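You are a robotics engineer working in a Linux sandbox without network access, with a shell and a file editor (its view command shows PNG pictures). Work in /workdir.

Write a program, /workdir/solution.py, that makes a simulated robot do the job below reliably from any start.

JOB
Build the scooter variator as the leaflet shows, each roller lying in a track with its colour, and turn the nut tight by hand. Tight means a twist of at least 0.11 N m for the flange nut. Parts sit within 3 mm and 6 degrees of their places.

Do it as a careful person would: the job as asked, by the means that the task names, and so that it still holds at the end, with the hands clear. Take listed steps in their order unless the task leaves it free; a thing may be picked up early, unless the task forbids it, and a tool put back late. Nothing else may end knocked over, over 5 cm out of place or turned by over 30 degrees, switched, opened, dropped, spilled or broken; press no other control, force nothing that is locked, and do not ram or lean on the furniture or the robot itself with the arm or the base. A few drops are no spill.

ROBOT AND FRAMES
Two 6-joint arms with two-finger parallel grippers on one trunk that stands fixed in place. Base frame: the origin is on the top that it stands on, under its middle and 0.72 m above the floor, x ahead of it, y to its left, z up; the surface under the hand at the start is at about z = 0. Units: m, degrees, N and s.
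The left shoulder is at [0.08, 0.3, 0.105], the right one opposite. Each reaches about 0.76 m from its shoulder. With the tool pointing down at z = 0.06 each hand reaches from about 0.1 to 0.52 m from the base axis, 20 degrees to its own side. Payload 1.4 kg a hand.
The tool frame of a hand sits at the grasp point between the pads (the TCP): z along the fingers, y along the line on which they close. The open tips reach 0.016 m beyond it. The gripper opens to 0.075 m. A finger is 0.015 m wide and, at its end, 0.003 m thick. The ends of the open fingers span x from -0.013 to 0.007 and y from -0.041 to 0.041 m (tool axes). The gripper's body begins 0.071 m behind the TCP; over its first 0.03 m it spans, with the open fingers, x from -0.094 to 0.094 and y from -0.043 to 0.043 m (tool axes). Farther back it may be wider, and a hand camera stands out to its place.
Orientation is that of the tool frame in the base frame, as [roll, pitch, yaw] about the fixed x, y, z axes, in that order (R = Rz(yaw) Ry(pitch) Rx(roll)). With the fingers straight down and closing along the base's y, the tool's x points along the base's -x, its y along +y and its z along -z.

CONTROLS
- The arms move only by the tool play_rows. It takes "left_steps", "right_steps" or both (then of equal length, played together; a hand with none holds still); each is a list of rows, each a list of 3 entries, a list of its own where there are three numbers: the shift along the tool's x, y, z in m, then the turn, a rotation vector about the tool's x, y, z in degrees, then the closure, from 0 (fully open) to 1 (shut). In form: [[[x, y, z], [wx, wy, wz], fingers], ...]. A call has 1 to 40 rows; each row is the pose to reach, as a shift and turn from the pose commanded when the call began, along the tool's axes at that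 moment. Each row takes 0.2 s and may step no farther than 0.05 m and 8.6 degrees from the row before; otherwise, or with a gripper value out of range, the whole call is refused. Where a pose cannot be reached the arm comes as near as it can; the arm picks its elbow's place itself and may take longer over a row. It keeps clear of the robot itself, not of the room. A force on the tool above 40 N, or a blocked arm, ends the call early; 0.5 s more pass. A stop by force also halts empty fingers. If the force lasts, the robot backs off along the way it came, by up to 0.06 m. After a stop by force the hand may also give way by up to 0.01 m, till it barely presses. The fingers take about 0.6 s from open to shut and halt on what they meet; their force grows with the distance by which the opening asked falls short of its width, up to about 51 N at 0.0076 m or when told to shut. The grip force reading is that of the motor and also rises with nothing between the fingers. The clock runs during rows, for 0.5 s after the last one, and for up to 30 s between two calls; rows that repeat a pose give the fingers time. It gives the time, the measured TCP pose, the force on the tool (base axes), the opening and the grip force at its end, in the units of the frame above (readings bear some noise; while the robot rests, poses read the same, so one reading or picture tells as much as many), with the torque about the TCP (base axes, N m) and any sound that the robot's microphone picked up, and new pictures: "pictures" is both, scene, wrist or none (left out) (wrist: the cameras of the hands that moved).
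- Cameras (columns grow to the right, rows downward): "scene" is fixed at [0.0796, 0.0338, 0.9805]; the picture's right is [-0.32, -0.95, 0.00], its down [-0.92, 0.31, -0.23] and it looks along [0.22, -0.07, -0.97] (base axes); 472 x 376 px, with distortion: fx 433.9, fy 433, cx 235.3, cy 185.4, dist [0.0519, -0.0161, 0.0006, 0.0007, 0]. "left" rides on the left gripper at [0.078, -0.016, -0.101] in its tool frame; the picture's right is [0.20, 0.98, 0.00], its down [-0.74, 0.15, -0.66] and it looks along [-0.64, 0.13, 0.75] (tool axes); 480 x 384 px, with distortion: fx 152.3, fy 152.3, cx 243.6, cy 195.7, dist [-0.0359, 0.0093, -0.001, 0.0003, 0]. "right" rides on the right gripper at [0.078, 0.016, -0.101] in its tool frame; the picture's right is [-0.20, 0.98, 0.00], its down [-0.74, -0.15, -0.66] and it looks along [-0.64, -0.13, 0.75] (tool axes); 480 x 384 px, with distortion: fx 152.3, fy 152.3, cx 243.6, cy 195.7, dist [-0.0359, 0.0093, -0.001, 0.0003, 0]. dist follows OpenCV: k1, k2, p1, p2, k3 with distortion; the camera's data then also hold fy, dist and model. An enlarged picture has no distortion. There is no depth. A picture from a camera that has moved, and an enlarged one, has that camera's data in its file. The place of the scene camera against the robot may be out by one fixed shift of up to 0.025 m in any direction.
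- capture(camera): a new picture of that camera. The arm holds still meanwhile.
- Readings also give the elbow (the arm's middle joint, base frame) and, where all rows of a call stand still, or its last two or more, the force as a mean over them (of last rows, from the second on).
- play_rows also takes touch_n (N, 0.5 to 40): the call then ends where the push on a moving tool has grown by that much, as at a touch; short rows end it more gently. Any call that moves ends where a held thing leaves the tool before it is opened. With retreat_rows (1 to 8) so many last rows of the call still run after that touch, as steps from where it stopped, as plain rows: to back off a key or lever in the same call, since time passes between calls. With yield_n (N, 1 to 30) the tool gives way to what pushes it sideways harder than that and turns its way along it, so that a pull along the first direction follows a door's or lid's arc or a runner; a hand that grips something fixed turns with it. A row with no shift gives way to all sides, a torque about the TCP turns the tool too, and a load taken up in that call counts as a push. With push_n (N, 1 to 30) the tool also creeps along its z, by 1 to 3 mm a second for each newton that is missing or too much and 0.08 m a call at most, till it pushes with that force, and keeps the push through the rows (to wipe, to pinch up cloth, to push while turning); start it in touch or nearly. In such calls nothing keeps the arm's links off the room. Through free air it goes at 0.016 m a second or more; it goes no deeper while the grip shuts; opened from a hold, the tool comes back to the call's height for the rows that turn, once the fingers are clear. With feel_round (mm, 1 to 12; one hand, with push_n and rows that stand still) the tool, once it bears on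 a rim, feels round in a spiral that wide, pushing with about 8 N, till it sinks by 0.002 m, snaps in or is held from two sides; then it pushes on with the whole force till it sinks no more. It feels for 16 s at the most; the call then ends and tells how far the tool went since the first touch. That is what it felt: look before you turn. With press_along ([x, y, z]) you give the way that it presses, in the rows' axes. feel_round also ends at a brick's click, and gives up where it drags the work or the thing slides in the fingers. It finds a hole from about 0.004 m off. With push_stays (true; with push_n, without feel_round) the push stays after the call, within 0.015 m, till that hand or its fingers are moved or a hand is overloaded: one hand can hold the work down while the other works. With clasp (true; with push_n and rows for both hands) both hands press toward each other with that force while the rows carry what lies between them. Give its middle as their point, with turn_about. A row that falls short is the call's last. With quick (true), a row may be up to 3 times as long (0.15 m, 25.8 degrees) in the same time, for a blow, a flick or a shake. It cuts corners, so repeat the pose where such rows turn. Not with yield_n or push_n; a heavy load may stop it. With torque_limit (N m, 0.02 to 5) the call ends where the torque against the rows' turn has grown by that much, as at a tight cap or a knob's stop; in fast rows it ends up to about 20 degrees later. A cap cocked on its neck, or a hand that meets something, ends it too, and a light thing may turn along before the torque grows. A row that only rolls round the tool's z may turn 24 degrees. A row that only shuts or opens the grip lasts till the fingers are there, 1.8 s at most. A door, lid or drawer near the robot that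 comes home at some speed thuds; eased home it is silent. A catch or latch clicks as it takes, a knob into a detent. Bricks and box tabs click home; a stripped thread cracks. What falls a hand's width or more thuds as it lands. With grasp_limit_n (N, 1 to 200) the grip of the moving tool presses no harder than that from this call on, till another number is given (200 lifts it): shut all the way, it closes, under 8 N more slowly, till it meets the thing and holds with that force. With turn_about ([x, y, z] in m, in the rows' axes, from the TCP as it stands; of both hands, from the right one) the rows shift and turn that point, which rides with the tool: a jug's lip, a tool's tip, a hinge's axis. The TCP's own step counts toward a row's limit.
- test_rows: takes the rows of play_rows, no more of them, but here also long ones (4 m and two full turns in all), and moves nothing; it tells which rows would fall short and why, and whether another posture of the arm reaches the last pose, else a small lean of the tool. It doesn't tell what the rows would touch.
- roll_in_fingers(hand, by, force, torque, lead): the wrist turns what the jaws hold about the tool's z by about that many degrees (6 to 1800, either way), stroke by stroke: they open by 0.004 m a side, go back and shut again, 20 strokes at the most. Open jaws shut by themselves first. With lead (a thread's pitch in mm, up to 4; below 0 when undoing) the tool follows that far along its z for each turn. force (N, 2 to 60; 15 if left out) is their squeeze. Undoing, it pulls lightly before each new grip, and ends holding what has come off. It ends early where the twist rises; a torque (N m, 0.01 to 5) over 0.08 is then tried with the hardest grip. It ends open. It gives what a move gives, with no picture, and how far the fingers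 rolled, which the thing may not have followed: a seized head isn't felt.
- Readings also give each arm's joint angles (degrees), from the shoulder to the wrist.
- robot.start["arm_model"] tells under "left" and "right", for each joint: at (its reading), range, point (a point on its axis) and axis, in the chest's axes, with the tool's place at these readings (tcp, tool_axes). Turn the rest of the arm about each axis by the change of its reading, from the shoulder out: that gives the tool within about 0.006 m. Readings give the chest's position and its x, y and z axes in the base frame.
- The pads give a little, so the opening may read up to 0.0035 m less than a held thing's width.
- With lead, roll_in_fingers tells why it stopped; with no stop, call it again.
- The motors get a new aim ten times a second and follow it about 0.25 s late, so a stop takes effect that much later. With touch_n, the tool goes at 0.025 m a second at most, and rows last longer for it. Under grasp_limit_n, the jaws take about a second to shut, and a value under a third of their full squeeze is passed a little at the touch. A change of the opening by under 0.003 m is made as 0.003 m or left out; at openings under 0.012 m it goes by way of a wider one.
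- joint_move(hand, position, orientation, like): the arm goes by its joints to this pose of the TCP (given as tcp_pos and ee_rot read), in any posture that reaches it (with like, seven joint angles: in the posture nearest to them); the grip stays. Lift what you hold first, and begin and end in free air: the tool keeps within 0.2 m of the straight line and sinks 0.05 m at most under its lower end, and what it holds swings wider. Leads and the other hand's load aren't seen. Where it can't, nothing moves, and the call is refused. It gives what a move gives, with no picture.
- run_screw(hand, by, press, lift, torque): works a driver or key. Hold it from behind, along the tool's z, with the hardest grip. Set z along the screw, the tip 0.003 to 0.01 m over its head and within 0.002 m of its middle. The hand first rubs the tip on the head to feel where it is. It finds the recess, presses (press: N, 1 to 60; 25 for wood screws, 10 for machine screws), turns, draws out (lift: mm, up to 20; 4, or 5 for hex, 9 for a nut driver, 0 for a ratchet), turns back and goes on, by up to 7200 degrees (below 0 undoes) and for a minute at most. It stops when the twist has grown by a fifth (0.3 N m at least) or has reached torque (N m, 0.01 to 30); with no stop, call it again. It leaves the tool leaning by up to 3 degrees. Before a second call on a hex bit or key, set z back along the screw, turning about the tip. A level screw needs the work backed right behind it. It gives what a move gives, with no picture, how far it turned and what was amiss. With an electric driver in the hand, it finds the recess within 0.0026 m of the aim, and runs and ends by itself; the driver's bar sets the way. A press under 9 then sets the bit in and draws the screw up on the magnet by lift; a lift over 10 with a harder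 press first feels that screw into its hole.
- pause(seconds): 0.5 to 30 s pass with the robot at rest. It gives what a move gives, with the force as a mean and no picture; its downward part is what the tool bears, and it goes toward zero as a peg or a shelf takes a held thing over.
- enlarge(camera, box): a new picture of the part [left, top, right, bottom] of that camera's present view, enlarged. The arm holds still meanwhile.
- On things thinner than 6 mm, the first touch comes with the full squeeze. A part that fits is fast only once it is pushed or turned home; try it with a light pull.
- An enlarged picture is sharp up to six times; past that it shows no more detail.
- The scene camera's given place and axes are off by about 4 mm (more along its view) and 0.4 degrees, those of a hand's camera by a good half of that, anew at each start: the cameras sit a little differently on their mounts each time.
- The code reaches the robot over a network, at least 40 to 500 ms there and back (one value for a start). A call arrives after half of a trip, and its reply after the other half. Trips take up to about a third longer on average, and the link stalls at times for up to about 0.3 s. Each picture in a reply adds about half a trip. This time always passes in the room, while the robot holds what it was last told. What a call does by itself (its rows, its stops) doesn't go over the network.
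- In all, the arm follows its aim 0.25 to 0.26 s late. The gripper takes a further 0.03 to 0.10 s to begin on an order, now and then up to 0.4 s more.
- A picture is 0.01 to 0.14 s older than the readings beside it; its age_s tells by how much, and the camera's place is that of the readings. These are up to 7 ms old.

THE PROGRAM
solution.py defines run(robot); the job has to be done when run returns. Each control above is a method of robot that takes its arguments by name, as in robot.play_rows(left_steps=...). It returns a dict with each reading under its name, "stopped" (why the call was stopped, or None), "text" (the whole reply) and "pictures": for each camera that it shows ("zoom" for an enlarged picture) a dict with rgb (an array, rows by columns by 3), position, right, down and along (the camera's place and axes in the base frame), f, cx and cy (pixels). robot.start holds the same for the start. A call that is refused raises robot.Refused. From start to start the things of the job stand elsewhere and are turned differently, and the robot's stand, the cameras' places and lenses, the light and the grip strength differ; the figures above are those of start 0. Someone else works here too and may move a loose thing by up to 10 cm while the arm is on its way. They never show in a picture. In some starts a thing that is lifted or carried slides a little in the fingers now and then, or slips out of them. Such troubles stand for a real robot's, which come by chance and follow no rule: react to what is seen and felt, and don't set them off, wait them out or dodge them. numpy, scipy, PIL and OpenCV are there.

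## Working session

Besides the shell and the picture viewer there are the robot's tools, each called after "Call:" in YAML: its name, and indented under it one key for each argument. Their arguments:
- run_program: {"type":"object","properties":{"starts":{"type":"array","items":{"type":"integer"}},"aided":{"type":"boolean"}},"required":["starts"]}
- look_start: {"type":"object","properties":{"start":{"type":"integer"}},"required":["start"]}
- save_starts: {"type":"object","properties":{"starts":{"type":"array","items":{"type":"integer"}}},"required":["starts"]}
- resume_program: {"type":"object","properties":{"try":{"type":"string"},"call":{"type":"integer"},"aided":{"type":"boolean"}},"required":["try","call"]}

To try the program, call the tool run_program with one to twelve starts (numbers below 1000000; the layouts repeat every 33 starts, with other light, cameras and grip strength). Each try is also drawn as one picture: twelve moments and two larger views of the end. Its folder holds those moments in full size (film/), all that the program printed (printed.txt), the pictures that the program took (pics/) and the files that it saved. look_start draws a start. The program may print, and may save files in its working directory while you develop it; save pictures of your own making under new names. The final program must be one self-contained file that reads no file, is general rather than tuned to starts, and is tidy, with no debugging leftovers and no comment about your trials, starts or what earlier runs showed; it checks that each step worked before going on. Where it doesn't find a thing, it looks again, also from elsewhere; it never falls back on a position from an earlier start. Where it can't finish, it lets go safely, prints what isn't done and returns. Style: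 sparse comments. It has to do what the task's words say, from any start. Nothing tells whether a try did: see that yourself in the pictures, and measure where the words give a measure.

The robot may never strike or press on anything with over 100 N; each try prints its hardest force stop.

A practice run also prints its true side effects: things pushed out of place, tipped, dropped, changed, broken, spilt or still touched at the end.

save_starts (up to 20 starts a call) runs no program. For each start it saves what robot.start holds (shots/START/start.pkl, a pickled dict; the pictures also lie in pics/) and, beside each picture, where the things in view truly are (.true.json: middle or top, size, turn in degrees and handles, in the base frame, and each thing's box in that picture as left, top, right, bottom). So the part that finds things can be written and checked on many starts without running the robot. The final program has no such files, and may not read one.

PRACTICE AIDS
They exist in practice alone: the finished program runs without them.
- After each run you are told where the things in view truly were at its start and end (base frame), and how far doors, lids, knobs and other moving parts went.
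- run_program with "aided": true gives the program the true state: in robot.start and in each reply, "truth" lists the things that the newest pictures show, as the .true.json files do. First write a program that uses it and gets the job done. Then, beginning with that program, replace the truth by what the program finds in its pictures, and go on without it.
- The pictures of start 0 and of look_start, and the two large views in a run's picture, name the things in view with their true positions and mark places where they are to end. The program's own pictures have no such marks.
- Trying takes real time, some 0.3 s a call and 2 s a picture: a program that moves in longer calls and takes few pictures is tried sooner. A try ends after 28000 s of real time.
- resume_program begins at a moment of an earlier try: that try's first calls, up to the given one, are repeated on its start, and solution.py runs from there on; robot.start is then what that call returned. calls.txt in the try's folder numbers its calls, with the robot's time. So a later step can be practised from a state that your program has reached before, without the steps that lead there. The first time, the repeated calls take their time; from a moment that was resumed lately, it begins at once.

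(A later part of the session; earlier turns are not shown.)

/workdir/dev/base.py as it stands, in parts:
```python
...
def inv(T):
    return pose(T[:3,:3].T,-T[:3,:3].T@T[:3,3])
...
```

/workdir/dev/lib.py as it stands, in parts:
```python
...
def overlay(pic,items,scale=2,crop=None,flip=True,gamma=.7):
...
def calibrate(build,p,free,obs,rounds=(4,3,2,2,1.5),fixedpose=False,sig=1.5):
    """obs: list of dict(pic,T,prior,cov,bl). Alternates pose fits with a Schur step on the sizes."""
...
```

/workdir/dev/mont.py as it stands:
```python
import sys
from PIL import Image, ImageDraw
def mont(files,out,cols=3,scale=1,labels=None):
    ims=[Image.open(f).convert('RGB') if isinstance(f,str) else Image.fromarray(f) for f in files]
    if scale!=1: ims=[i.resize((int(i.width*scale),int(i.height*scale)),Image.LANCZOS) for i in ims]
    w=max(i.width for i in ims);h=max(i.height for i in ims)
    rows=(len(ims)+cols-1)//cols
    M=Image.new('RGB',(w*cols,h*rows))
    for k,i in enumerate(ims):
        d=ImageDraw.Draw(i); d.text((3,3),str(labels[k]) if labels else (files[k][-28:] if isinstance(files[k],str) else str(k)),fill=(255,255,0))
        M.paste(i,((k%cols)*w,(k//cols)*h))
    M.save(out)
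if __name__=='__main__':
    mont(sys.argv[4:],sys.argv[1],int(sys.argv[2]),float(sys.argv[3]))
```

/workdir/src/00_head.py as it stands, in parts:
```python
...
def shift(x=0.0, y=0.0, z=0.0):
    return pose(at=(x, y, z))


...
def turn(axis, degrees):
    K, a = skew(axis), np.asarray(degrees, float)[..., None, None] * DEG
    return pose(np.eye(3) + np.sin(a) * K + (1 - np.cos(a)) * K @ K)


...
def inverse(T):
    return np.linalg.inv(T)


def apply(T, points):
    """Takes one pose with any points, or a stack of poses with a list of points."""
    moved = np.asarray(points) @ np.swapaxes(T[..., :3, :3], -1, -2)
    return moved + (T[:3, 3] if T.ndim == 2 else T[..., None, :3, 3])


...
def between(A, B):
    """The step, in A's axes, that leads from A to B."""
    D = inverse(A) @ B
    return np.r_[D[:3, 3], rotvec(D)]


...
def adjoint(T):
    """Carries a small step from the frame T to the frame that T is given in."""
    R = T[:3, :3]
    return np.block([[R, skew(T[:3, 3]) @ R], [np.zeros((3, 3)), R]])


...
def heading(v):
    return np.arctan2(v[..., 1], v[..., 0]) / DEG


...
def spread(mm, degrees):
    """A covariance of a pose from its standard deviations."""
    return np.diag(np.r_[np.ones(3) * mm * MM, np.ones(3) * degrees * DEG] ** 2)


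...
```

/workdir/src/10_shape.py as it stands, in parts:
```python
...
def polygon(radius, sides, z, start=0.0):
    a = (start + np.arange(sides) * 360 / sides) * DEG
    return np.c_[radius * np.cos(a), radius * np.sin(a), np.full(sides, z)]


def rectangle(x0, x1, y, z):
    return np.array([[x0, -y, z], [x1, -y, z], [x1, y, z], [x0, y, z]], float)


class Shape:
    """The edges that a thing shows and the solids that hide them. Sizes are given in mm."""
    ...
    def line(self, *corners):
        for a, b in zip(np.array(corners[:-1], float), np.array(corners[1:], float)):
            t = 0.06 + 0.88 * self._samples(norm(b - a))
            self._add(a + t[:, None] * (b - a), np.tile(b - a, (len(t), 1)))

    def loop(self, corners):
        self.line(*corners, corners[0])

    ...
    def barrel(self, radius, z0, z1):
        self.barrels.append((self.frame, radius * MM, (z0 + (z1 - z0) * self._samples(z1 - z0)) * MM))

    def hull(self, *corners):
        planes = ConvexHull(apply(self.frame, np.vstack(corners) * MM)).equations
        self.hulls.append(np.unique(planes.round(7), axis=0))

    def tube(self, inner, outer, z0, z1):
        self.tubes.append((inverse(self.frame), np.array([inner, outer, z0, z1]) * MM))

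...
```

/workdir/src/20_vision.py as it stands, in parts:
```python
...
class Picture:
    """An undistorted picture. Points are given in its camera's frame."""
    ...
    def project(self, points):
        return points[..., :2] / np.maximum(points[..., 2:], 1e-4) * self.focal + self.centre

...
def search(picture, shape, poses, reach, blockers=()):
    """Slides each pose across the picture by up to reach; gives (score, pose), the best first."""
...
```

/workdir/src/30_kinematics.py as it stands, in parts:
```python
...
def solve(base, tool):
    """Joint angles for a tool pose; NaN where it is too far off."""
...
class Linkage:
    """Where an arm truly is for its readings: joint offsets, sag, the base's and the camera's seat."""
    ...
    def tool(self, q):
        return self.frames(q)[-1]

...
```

```bash
cd /workdir; export OMP_NUM_THREADS=1; cat >> src/30_kinematics.py <<'E'


class Calibration:
    """A Kalman filter. A model is a function that gives a pose in a camera's frame for a state."""

    def __init__(self):
        self.state, self.covariance = np.zeros(0), np.zeros((0, 0))

    def enrol(self, doubt):
        n = len(self.state)
        self.state = np.r_[self.state, 0 * doubt]
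        self.covariance = np.pad(self.covariance, (0, len(doubt))) + np.diag(np.r_[np.zeros(n), doubt ** 2])
        return slice(n, len(self.state))

    def _slopes(self, model):
        T = model(self.state)
        return T, np.array([between(T, model(self.state + e)) / 1e-5 for e in 1e-5 * np.eye(len(self.state))]).T

    def expect(self, model):
        T, J = self._slopes(model)
        return T, J @ self.covariance @ J.T

    def learn(self, model, fit, noise):
        """noise is what the model leaves unexplained, as a covariance in the camera's frame."""
        carry = adjoint(inverse(fit.pose))
        weight = fit.information @ np.linalg.inv(np.eye(6) + carry @ noise @ carry.T @ fit.information)
        before = self.state
        for _ in range(2):
            T, J = self._slopes(model)
            gain = self.covariance @ J.T @ np.linalg.solve(np.eye(6) + weight @ J @ self.covariance @ J.T, weight)
            self.state = before + gain @ (between(T, fit.pose) + J @ (self.state - before))
        self.covariance -= gain @ J @ self.covariance
        self.covariance = (self.covariance + self.covariance.T) / 2
E
cat > dev/calp.py <<'E'
exec(open('/workdir/dev/lib.py').read())
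D=pickle.load(open('/workdir/dev/poses0.pkl','rb')); C=Calibration(); B={h:shift(.06,y,.105) for h,y in (('left',.3),('right',-.3))}
sl={h:C.enrol(Linkage.DOUBT) for h in B}; sv=C.enrol(np.array([.01,.01,.02])); M={}
for h,q,T,Cm,S in D:
    M[h]=inverse(T)@S; q=solve(B[h],T)
    def model(x):
        k=Linkage(B[h],M[h],x[sl[h]]); v=x[sv]; return inverse(k.tool(q)@k.mount)@shift(.293+v[0],v[1])@turn(Z,v[2]/DEG)
    f=type('f',(),dict(pose=inverse(Cm),information=np.linalg.inv(spread(.1,.05)))); e=between(model(C.state),f.pose); C.learn(model,f,spread(.3,.08))
    if 'v' in sys.argv: print(h,e[:3]*1e3,e[3:]/DEG)
L=pickle.load(open('/workdir/runs/007_start0/log.pkl','rb'))
def cam(l): k=Linkage(B[l['h']],M[l['h']],C.state[sl[l['h']]]); return k.tool(solve(B[l['h']],l['T']))@k.mount
def plate(p):
    g=type('g',(),p); s=Shape(1.5)
    s.ring(g.hr,g.hz); s.ring(g.bore,g.hz); s.ring(g.hb,g.t); s.barrel(g.hb,g.t+1,g.hz-1); s.tube(g.bore,g.hr,g.t,g.hz)
    for k in range(3):
        s.frame=turn(Z,120*k); a=np.linspace(g.a0,120-g.a0,7)*DEG; rim=np.c_[g.R*np.cos(a),g.R*np.sin(a),0*a+g.t]
        s.line((g.nr,g.nw,g.t),(g.nr+g.nb,0,g.t),(g.nr,-g.nw,g.t)); s.line((g.nr,g.nw,g.t),rim[0]); s.line((g.nr,-g.nw,g.t),rim[0]*[1,-1,1]); s.line(*rim)
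        for y in (30,90):
            s.frame=turn(Z,120*k+y); s.loop(rectangle(g.r0,g.r1,g.rw,g.rz))
    return s
def piece(p):
    g=type('g',(),p); s=Shape(.7)
    U=lambda x0,x1,w,sw,sx,z:np.array([(x0,-w,z),(x1,-w,z),(x1,-sw,z),(sx,-sw,z),(sx,sw,z),(x1,sw,z),(x1,w,z),(x0,w,z)])
    top,bot=U(-g.l,g.l,g.w,g.sw,g.sx,g.h),U(-g.l,g.l,g.w,g.sw,g.sx,g.hz); s.loop(top); s.line(*bot[:3]); s.line(*bot[5:],bot[0])
    for a,b in zip(top,bot): s.line(a,b)
    pm,pb=U(g.p0,g.p1,g.pw,g.sw,g.sx,g.cz),U(g.p0+g.c0,g.p1-g.c1,g.pw-g.cw,g.sw,g.sx,0)
    s.line(*pb[:3]); s.line(*pb[5:],pb[0])
    for i in (0,1,6,7): s.line(pb[i],pm[i],pm[i]*[1,1,0]+[0,0,g.hz])
    for i in (2,5): s.line(pb[i],pm[i],pm[i]*[1,1,0]+[0,0,g.hz])
    for idx in ([0,1,2,3],[4,5,6,7],[0,3,4,7]):
        s.hull(top[idx],bot[idx]); s.hull(pb[idx],pm[idx],pm[idx]*[1,1,0]+[0,0,g.hz])
    return s
def nut(p):
    g=type('g',(),p); s=Shape(.7)
    s.loop(polygon(g.b,6,g.h)); s.loop(polygon(g.R,6,g.hc)); s.loop(polygon(g.R,6,g.t)); s.ring(g.f,g.fz); s.ring(g.f0,0)
    for a,b in zip(polygon(g.R,6,g.hc),polygon(g.R,6,g.t)): s.line(a,b)
    s.hull(polygon(g.R,6,g.t),polygon(g.R,6,g.hc),polygon(g.b+1,6,g.h)); s.tube(0,g.f0,0,g.fz)
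    return s
def ring(p):
    g=type('g',(),p); s=Shape(.8)
    s.ring(g.ri,g.h-g.ci); s.ring(g.ro,g.h-g.co); s.ring(g.rb,g.cb); s.barrel(g.ro,1,g.h-1.5); s.tube(g.ri,g.ro,g.cb,g.h-g.co); return s
def roller(p):
    g=type('g',(),p); s=Shape(.7); s.frame=turn(X,90)
    for z in (-1,1): s.ring(g.r,z*g.a); s.ring(g.rf,z*g.l); s.ring(g.rc,z*g.l)
    s.barrel(g.r,-g.a,g.a); s.tube(0,g.r,-g.a,g.a); s.tube(0,g.rf,-g.l,g.l); return s
K=dict(plate=(plate,dict(hr=13,hz=11,bore=7,hb=13,t=3,a0=8.5,R=50.5,nr=36.5,nw=7.3,nb=.7,r0=16,r1=45,rw=4.5,rz=3.6),[(8,9,10)],[(.375,-.215,0)],120),
 piece=(piece,dict(l=7,w=9,sw=2.3,sx=-1.5,h=17,hz=7,p0=-6,p1=6,pw=6.7,cz=3,c0=1.5,c1=1.5,cw=1.5),[(11,12,13,14,15),(16,17)],[(.282,-.248,0),(.147,-.196,0)],360),
 nut=(nut,dict(b=7,h=12,R=9.8,hc=11,t=2,f=12,fz=1.5,f0=11.8),[(18,19,20)],[(.168,-.154,0)],60),
 spacer=(ring,dict(ri=7,ro=13,rb=13,h=8,ci=.4,co=.4,cb=.4),[(21,22)],[(.108,-.102,0)],1),
 sleeve=(ring,dict(ri=7.5,ro=10.5,rb=10.3,h=39,ci=.8,co=.8,cb=.8),[(23,24,25)],[(.471,-.087,0)],1),
 roller=(roller,dict(r=9,a=6,rf=8,l=7,rc=6.5),[(26,27,28),(29,30)],[(.271,.184,.019),(.392,.23,.019)],180))
ims=[]
for name in sys.argv[1].split(','):
    build,p,groups,at,per=K[name]; S=build(p); obs=[]
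    for idx,a in zip(groups,at):
        for i in idx:
            pic=Picture(L[i]['pic']); c=inverse(cam(L[i])); T=search(pic,S,[c@shift(*a)@turn(Z,y) for y in np.arange(0,per,4)],.008)[0][1]
            W=inverse(c)@T; e=inverse(c)[:3,3]; W[:3,3]=e+(W[:3,3]-e)*(a[2]-e[2])/(W[2,3]-e[2]); T=c@W
            obs.append(dict(pic=pic,T=T,prior=T,cov=spread([3,3,.7],[.3,.3,5]),c=c))
    print(name); p=calibrate(build,p,list(p),obs,rounds=(6,5,4,3,2,2,1.5),sig=.7); S=build(p)
    for o in obs:
        W=inverse(o['c'])@o['T']; print('  ',W[:3,3]*1e3,round(heading(W[:3,0]),1))
        ims.append(overlay(o['pic'],[(S,o['T'])],1.3 if name=='plate' else 3,None if name=='plate' else (o['pic'].project(apply(o['T'],[0,0,.02 if name=='sleeve' else .005])),100)))
mont(ims,'/workdir/view/z.png',min(4,len(ims)),.8)
E
python3 dev/calp.py plate,piece v
```

```text
right [  1.289 -17.063   4.669] [-3.208  2.269  0.341]
right [ 2.408  1.612 -0.62 ] [ 0.127 -0.056 -0.06 ]
right [ 0.71  -0.276 -0.209] [-0.012 -0.119 -0.071]
right [-0.285  0.831  0.216] [ 0.038 -0.075  0.063]
right [-0.898  0.533  0.121] [0.022 0.018 0.191]
right [-0.079  1.829  0.446] [0.19  0.074 0.225]
right [-0.017  0.099  0.365] [-0.064 -0.138  0.1  ]
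right [0.113 0.492 0.485] [ 0.188 -0.043  0.09 ]
right [ 0.539 -0.08   0.358] [-0.015 -0.05  -0.019]
right [-0.381  0.951  0.346] [0.135 0.158 0.031]
right [ 1.112 -0.014  0.285] [ 0.022 -0.145 -0.075]
left [-14.492   3.388   4.543] [0.233 2.437 0.063]
left [-0.554 -1.113 -0.094] [-0.043  0.091  0.087]
left [ 0.39  -0.399  0.347] [-0.018  0.029  0.05 ]
left [-0.301 -0.41   0.088] [-0.028 -0.006 -0.094]
left [-1.083 -0.395 -0.136] [-0.028  0.091 -0.157]
left [ 0.315 -1.718 -0.034] [-0.226  0.101 -0.09 ]
left [-0.146 -0.517  0.261] [-0.008 -0.063 -0.165]
left [-0.007 -0.39   0.089] [-0.044 -0.029 -0.119]
left [ 0.691  0.423 -0.036] [ 0.014 -0.071  0.054]
left [-0.102 -1.139 -0.582] [-0.074  0.091  0.087]
left [0.271 0.093 0.252] [-0.018 -0.008  0.152]
plate
rms 0.6 share [0.83 0.18 0.2 ]
hr=13.60, hz=10.91(±0.4), bore=6.99, hb=13.67, t=3.17(±0.4), a0=7.88, R=50.08(±0.2), nr=36.13(±0.2), nw=6.83, nb=0.60, r0=16.57, r1=45.01(±0.2), rw=4.39, rz=3.32(±0.4)
   [ 388.866 -209.457    1.058] 88.5
   [ 384.941 -212.691   -0.663] 20.7
   [ 382.654 -212.422   -0.559] 81.4
piece
rms 0.51 share [0.37 0.34 0.3  0.46 0.27 0.46 0.59]
l=6.87, w=8.98, sw=2.50, sx=-1.52, h=17.36(±0.2), hz=7.97(±0.2), p0=-5.32, p1=5.40, pw=6.50, cz=2.15(±0.3), c0=0.65(±0.2), c1=1.40(±0.6), cw=1.47(±0.3)
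   [ 292.329 -241.448    1.197] 82.6
   [ 291.455 -247.99     1.412] 80.9
   [ 289.293 -245.001   -0.783] 174.1
   [ 291.503 -244.505   -0.432] -9.5
   [ 284.314 -256.035    4.144] -25.0
   [ 156.692 -192.88    -2.119] -3.7
   [ 155.176 -192.97    -1.966] -2.9
```

View /workdir/view/z.png

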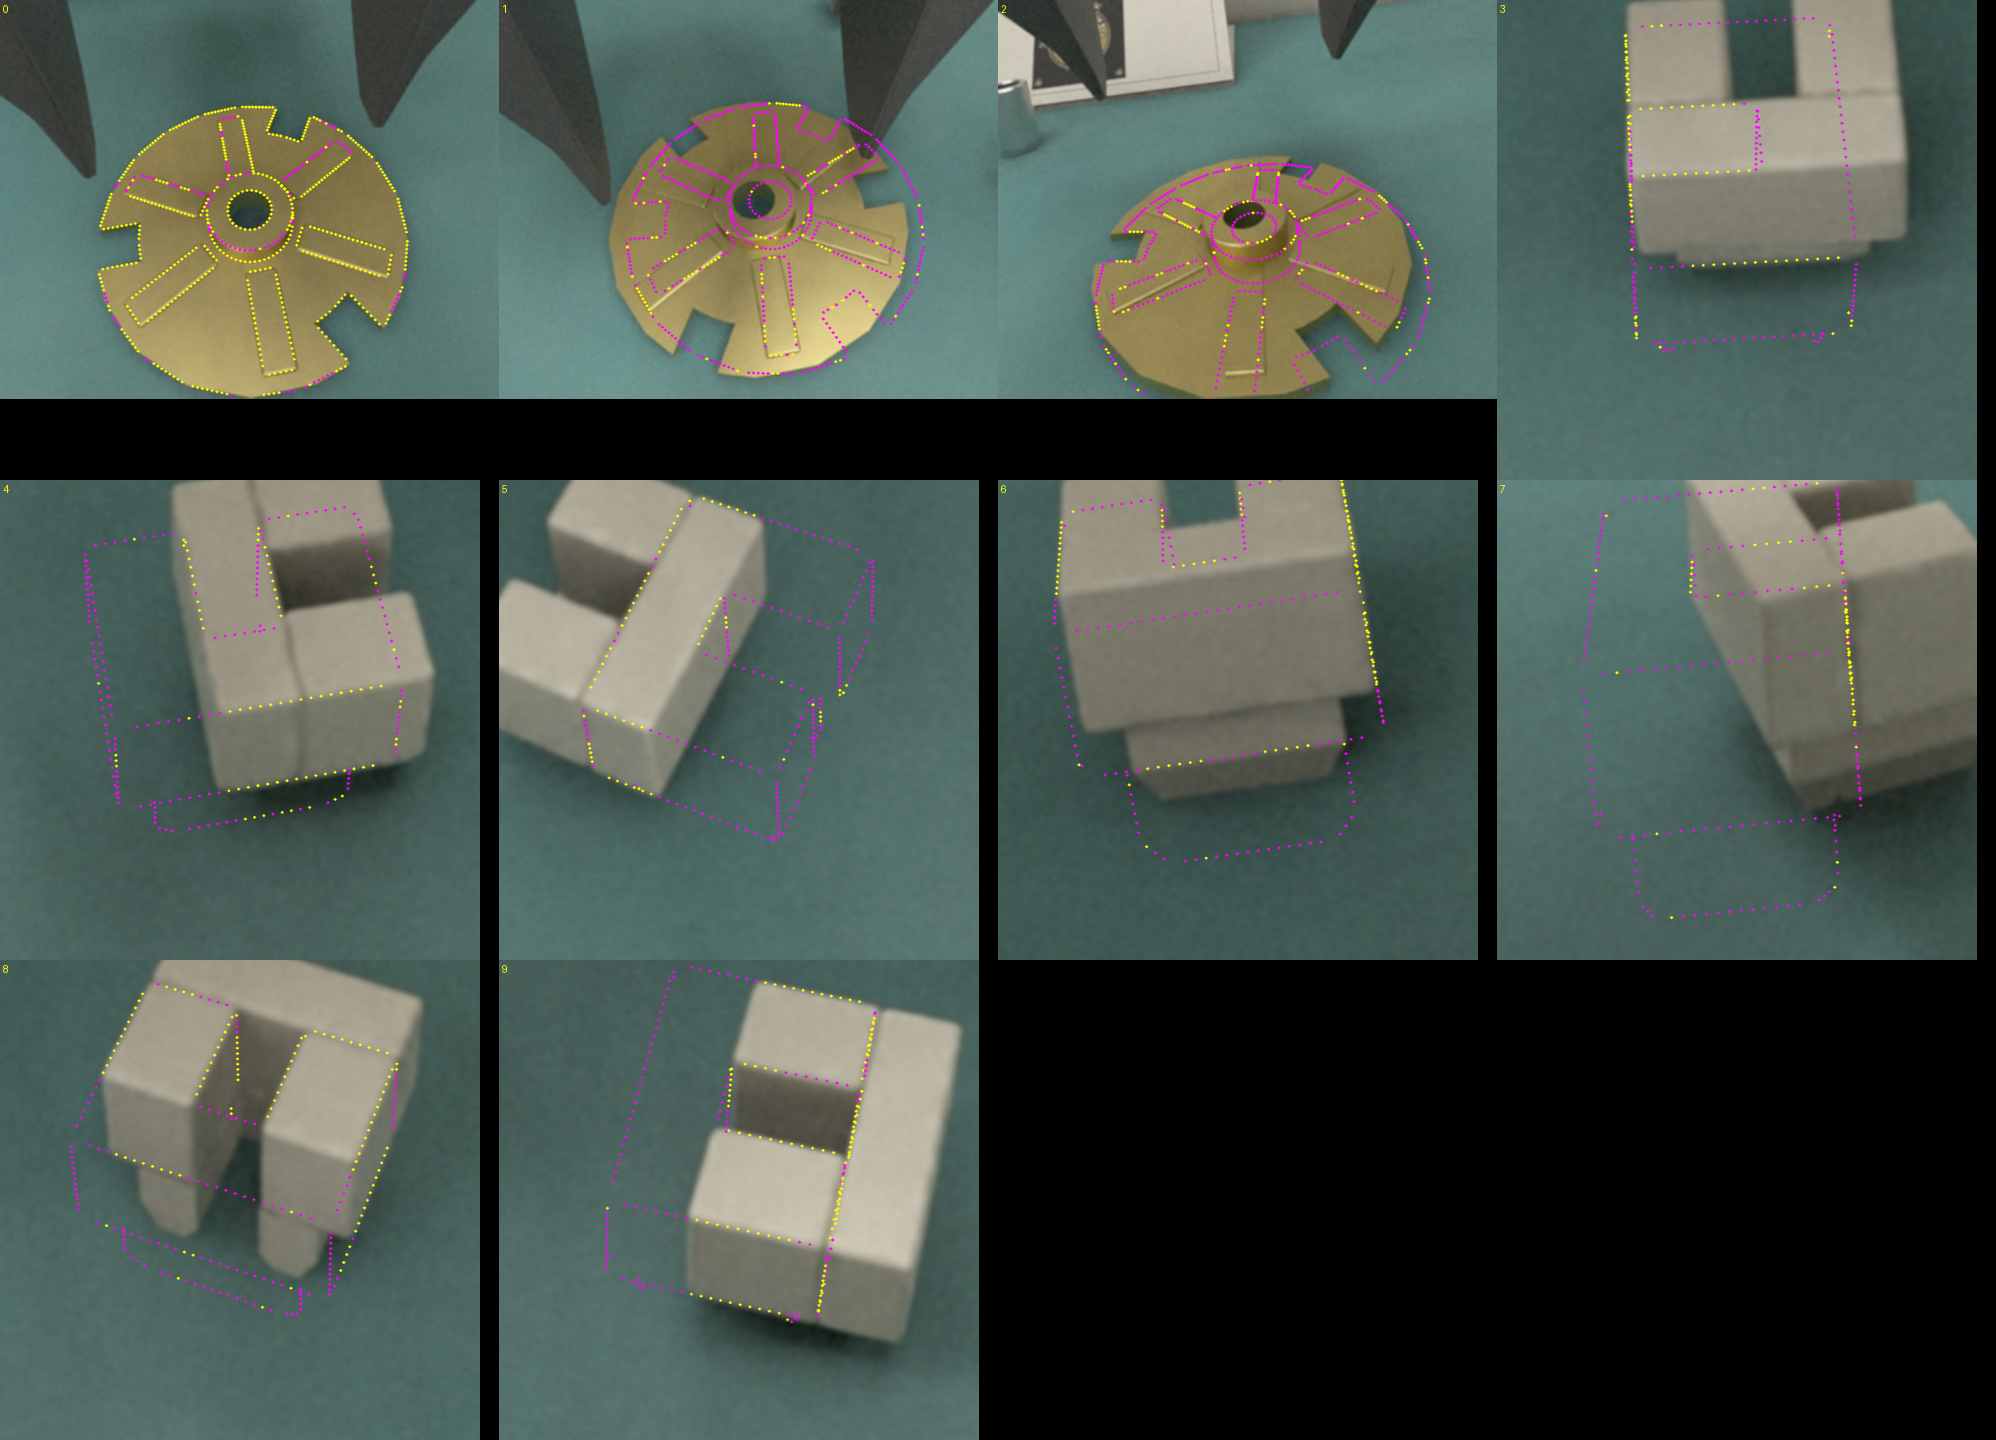

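```bash
cd /workdir; export OMP_NUM_THREADS=1; sed -i 's/np.arange(0,per,4)\],.008)/np.arange(0,per,4)],.022)/' dev/calp.py; sed -i "s/^L=pickle.load(open('\/workdir\/runs\/007/print('V',C.state[sv],C.state[:21],C.state[21:42])\n&/" dev/calp.py; python3 dev/calp.py plate,piece
```

```text
V [0.012 0.004 0.014] [ 0.416 -0.516  1.098 -2.104 -1.016  0.59   0.316 -0.627  1.494 -0.    -0.    -0.002  0.009 -0.009  0.001 -0.     0.001  0.    -0.003 -0.001 -0.001] [ 0.267 -0.668  0.047 -3.964 -1.577 -0.254  0.371  0.214  0.652 -0.001 -0.    -0.002 -0.012 -0.009 -0.001 -0.002  0.    -0.    -0.005 -0.004 -0.001]
plate
rms 0.49 share [0.83 0.83 0.2 ]
hr=13.55, hz=11.09(±0.4), bore=7.02, hb=13.93, t=3.16(±0.4), a0=7.87, R=50.30(±0.2), nr=36.30, nw=6.86, nb=0.61, r0=16.63, r1=45.16(±0.2), rw=4.39, rz=3.20(±0.4)
   [ 389.222 -209.497    0.439] 88.5
   [ 389.935 -210.772    0.31 ] 88.3
   [ 382.984 -212.498   -0.856] 81.5
piece
rms 0.37 share [0.9  0.9  0.89 0.45 0.47 0.89 0.93]
l=6.91, w=8.94, sw=2.43, sx=-1.57, h=16.70, hz=7.31, p0=-5.41, p1=7.08, pw=6.68, cz=3.21, c0=1.32, c1=2.19(±0.3), cw=1.57
   [ 297.376 -245.019    0.212] -8.8
   [ 296.232 -245.758    0.626] -9.0
   [ 297.69  -246.094   -0.09 ] -8.5
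   [ 290.987 -244.461    0.402] -9.5
   [ 295.34  -249.007    0.326] -8.0
   [ 161.799 -193.302   -1.105] 174.9
   [ 160.975 -194.311   -0.114] 175.8
```

View /workdir/view/z.png

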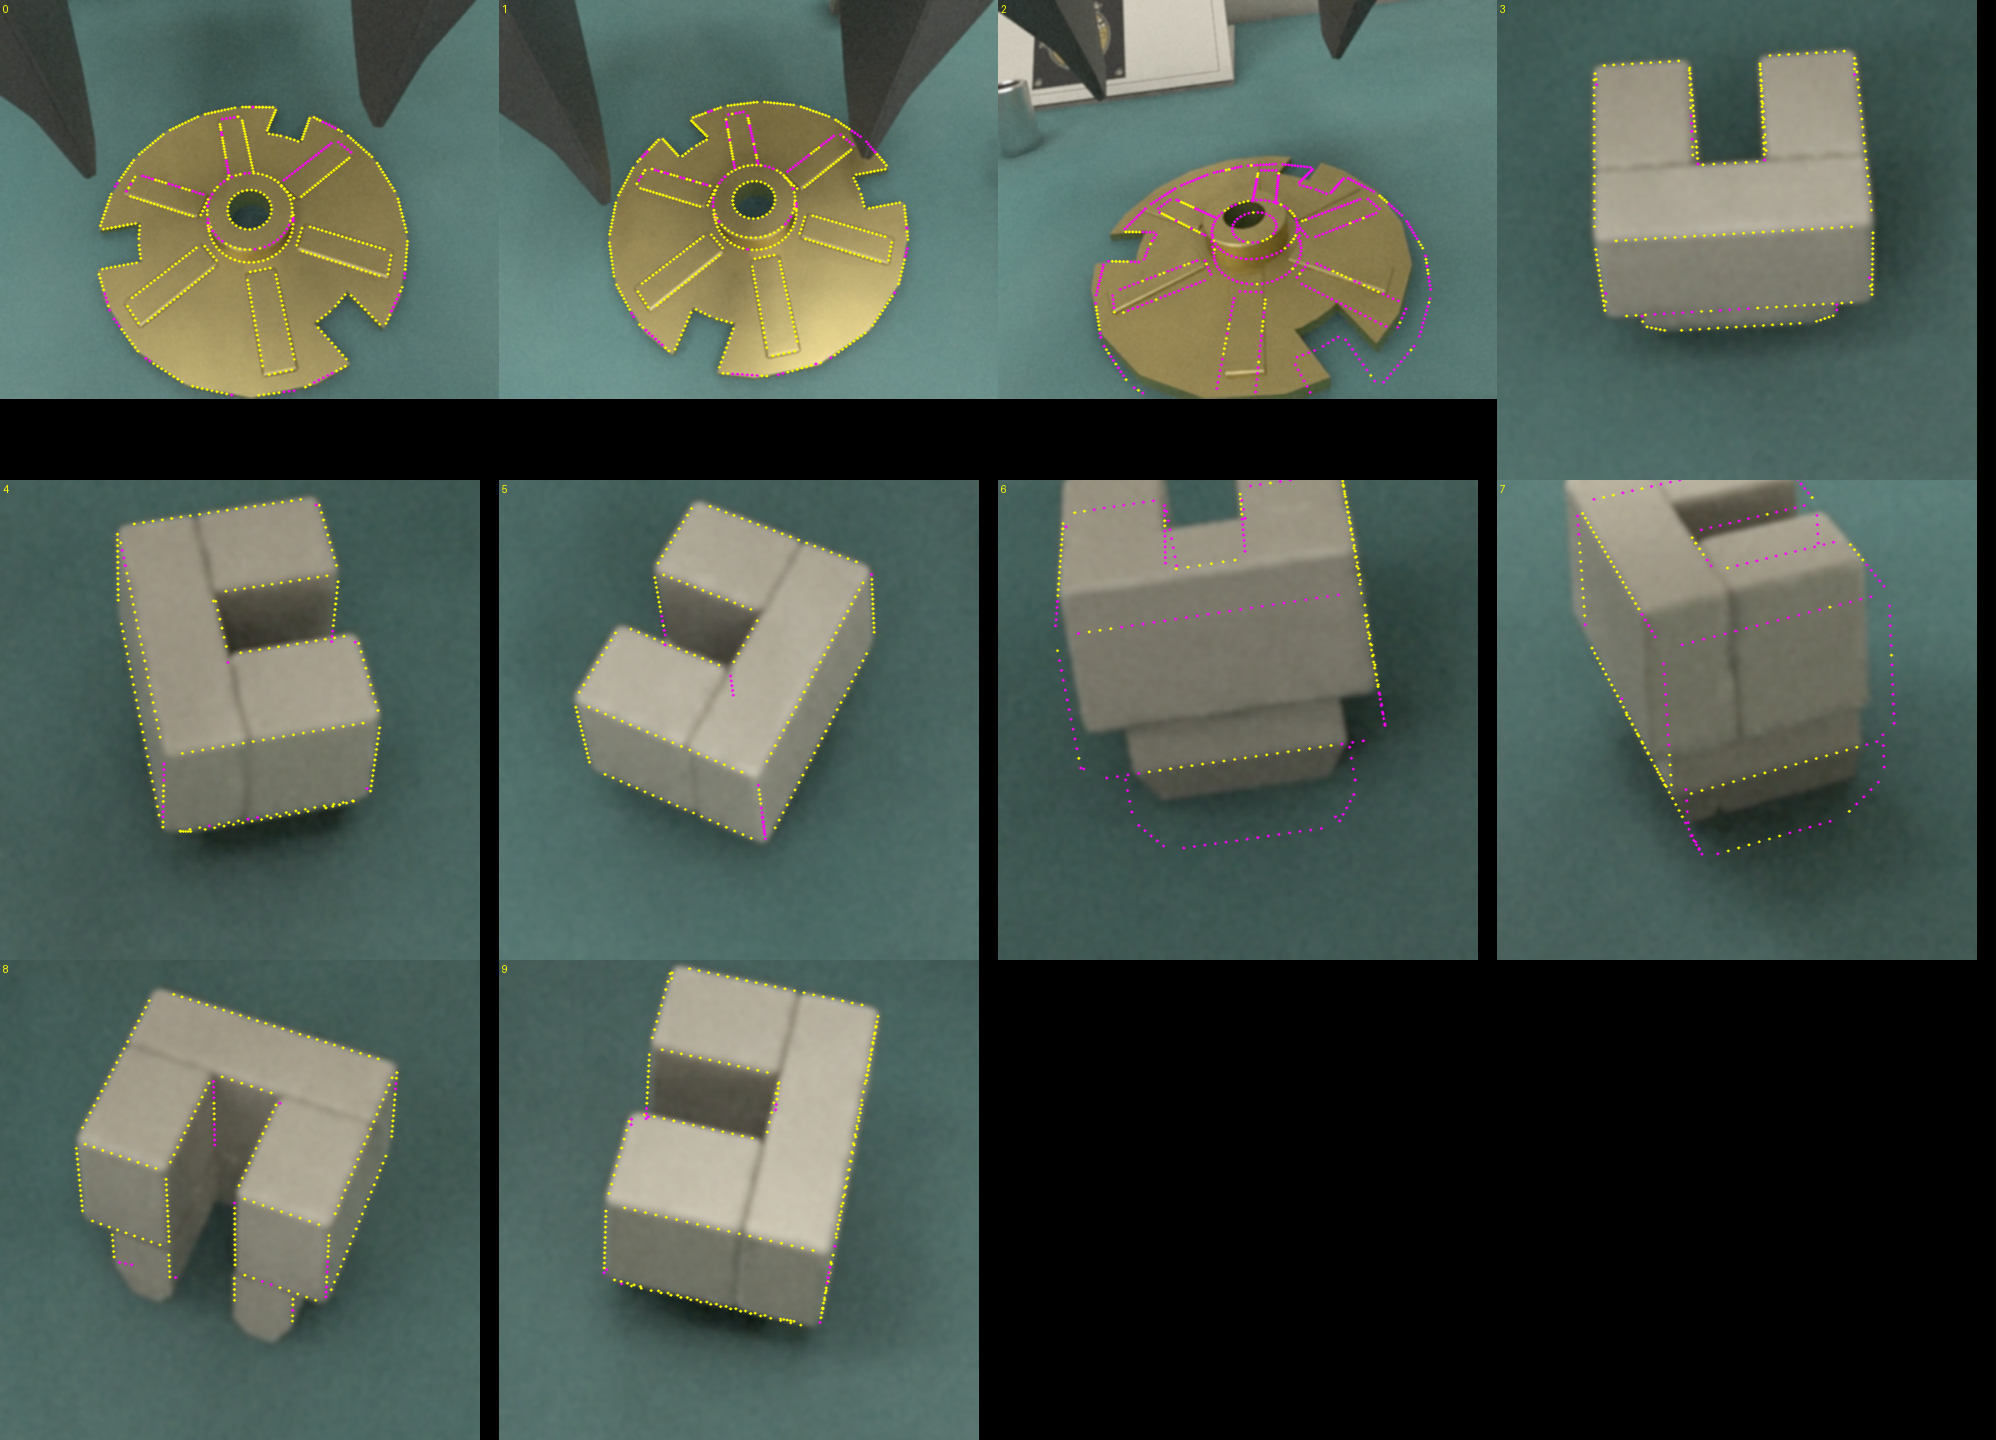

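```bash
cd /workdir; export OMP_NUM_THREADS=1; sed -i 's/c@shift(\*a)@turn/c@shift(.0145,.003)@shift(*a)@turn/; s/np.arange(0,per,4)\],.022)/np.arange(0,per,4)],.008)/' dev/calp.py; sed -i 's/1.3 if name==.plate. else 3,/1 if name=="plate" else 2,/; s/min(4,len(ims)),.8)/min(5,len(ims)),.8)/' dev/calp.py; python3 dev/calp.py plate,piece,nut,spacer,sleeve,roller
```

```text
V [0.012 0.004 0.014] [ 0.416 -0.516  1.098 -2.104 -1.016  0.59   0.316 -0.627  1.494 -0.    -0.    -0.002  0.009 -0.009  0.001 -0.     0.001  0.    -0.003 -0.001 -0.001] [ 0.267 -0.668  0.047 -3.964 -1.577 -0.254  0.371  0.214  0.652 -0.001 -0.    -0.002 -0.012 -0.009 -0.001 -0.002  0.    -0.    -0.005 -0.004 -0.001]
plate
rms 0.42 share [0.83 0.82 0.74]
hr=13.55, hz=11.16(±0.4), bore=6.99, hb=13.93, t=3.17(±0.4), a0=7.86, R=50.35(±0.2), nr=36.34, nw=6.88, nb=0.61, r0=16.68, r1=45.19(±0.2), rw=4.38, rz=3.40(±0.4)
   [ 389.292 -209.514    0.216] 88.5
   [ 389.966 -210.829    0.092] 88.3
   [ 388.469 -209.502   -0.11 ] 88.6
piece
rms 0.38 share [0.9  0.87 0.89 0.9  0.92 0.9  0.94]
l=6.91, w=8.95, sw=2.43, sx=-1.55, h=16.76, hz=7.44, p0=-5.36, p1=7.05, pw=6.66, cz=3.23, c0=1.32, c1=2.36(±0.3), cw=1.57
   [ 297.36  -245.014    0.184] -8.8
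   [ 296.225 -245.749    0.591] -9.0
   [ 297.667 -246.035   -0.069] -8.5
   [ 296.027 -245.033    0.238] -8.4
   [ 295.641 -245.971    0.55 ] -8.8
   [ 161.753 -193.313   -1.098] 175.0
   [ 160.975 -194.318   -0.132] 175.7
nut
rms 0.31 share [0.92 0.92 0.87]
b=6.38, h=10.12, R=9.86, hc=8.94, t=0.56, f=12.02, fz=0.01, f0=12.02
   [ 182.362 -151.01    -0.009] 8.1
   [ 181.563 -151.147   -0.072] 8.1
   [ 181.037 -151.61     0.039] 8.3
spacer
rms 0.33 share [0.93 0.91]
ri=7.09, ro=12.81, rb=12.80, h=7.86(±0.5), ci=0.69(±0.4), co=0.25(±0.4), cb=0.49(±0.5)
   [119.621 -99.799   0.183] 0.0
   [ 119.779 -100.946   -0.167] -0.0
sleeve
rms 0.36 share [0.93 0.9  0.76]
ri=7.09, ro=10.46, rb=10.48, h=38.79(±0.5), ci=0.89(±0.4), co=0.92(±0.4), cb=0.88(±0.6)
   [485.05  -81.253   0.128] 0.0
   [483.112 -80.512   0.308] -0.0
   [483.779 -80.795  -0.573] 0.0
roller
rms 0.39 share [0.84 0.77 0.85 0.84 0.88]
r=8.84, a=6.03, rf=7.91, l=6.90, rc=6.33
   [277.317 188.065  18.672] 8.6
   [277.738 189.345  19.108] 8.6
   [279.083 190.711  18.721] 8.7
   [398.264 235.351  19.34 ] 19.7
   [397.527 237.002  19.073] 20.0
```

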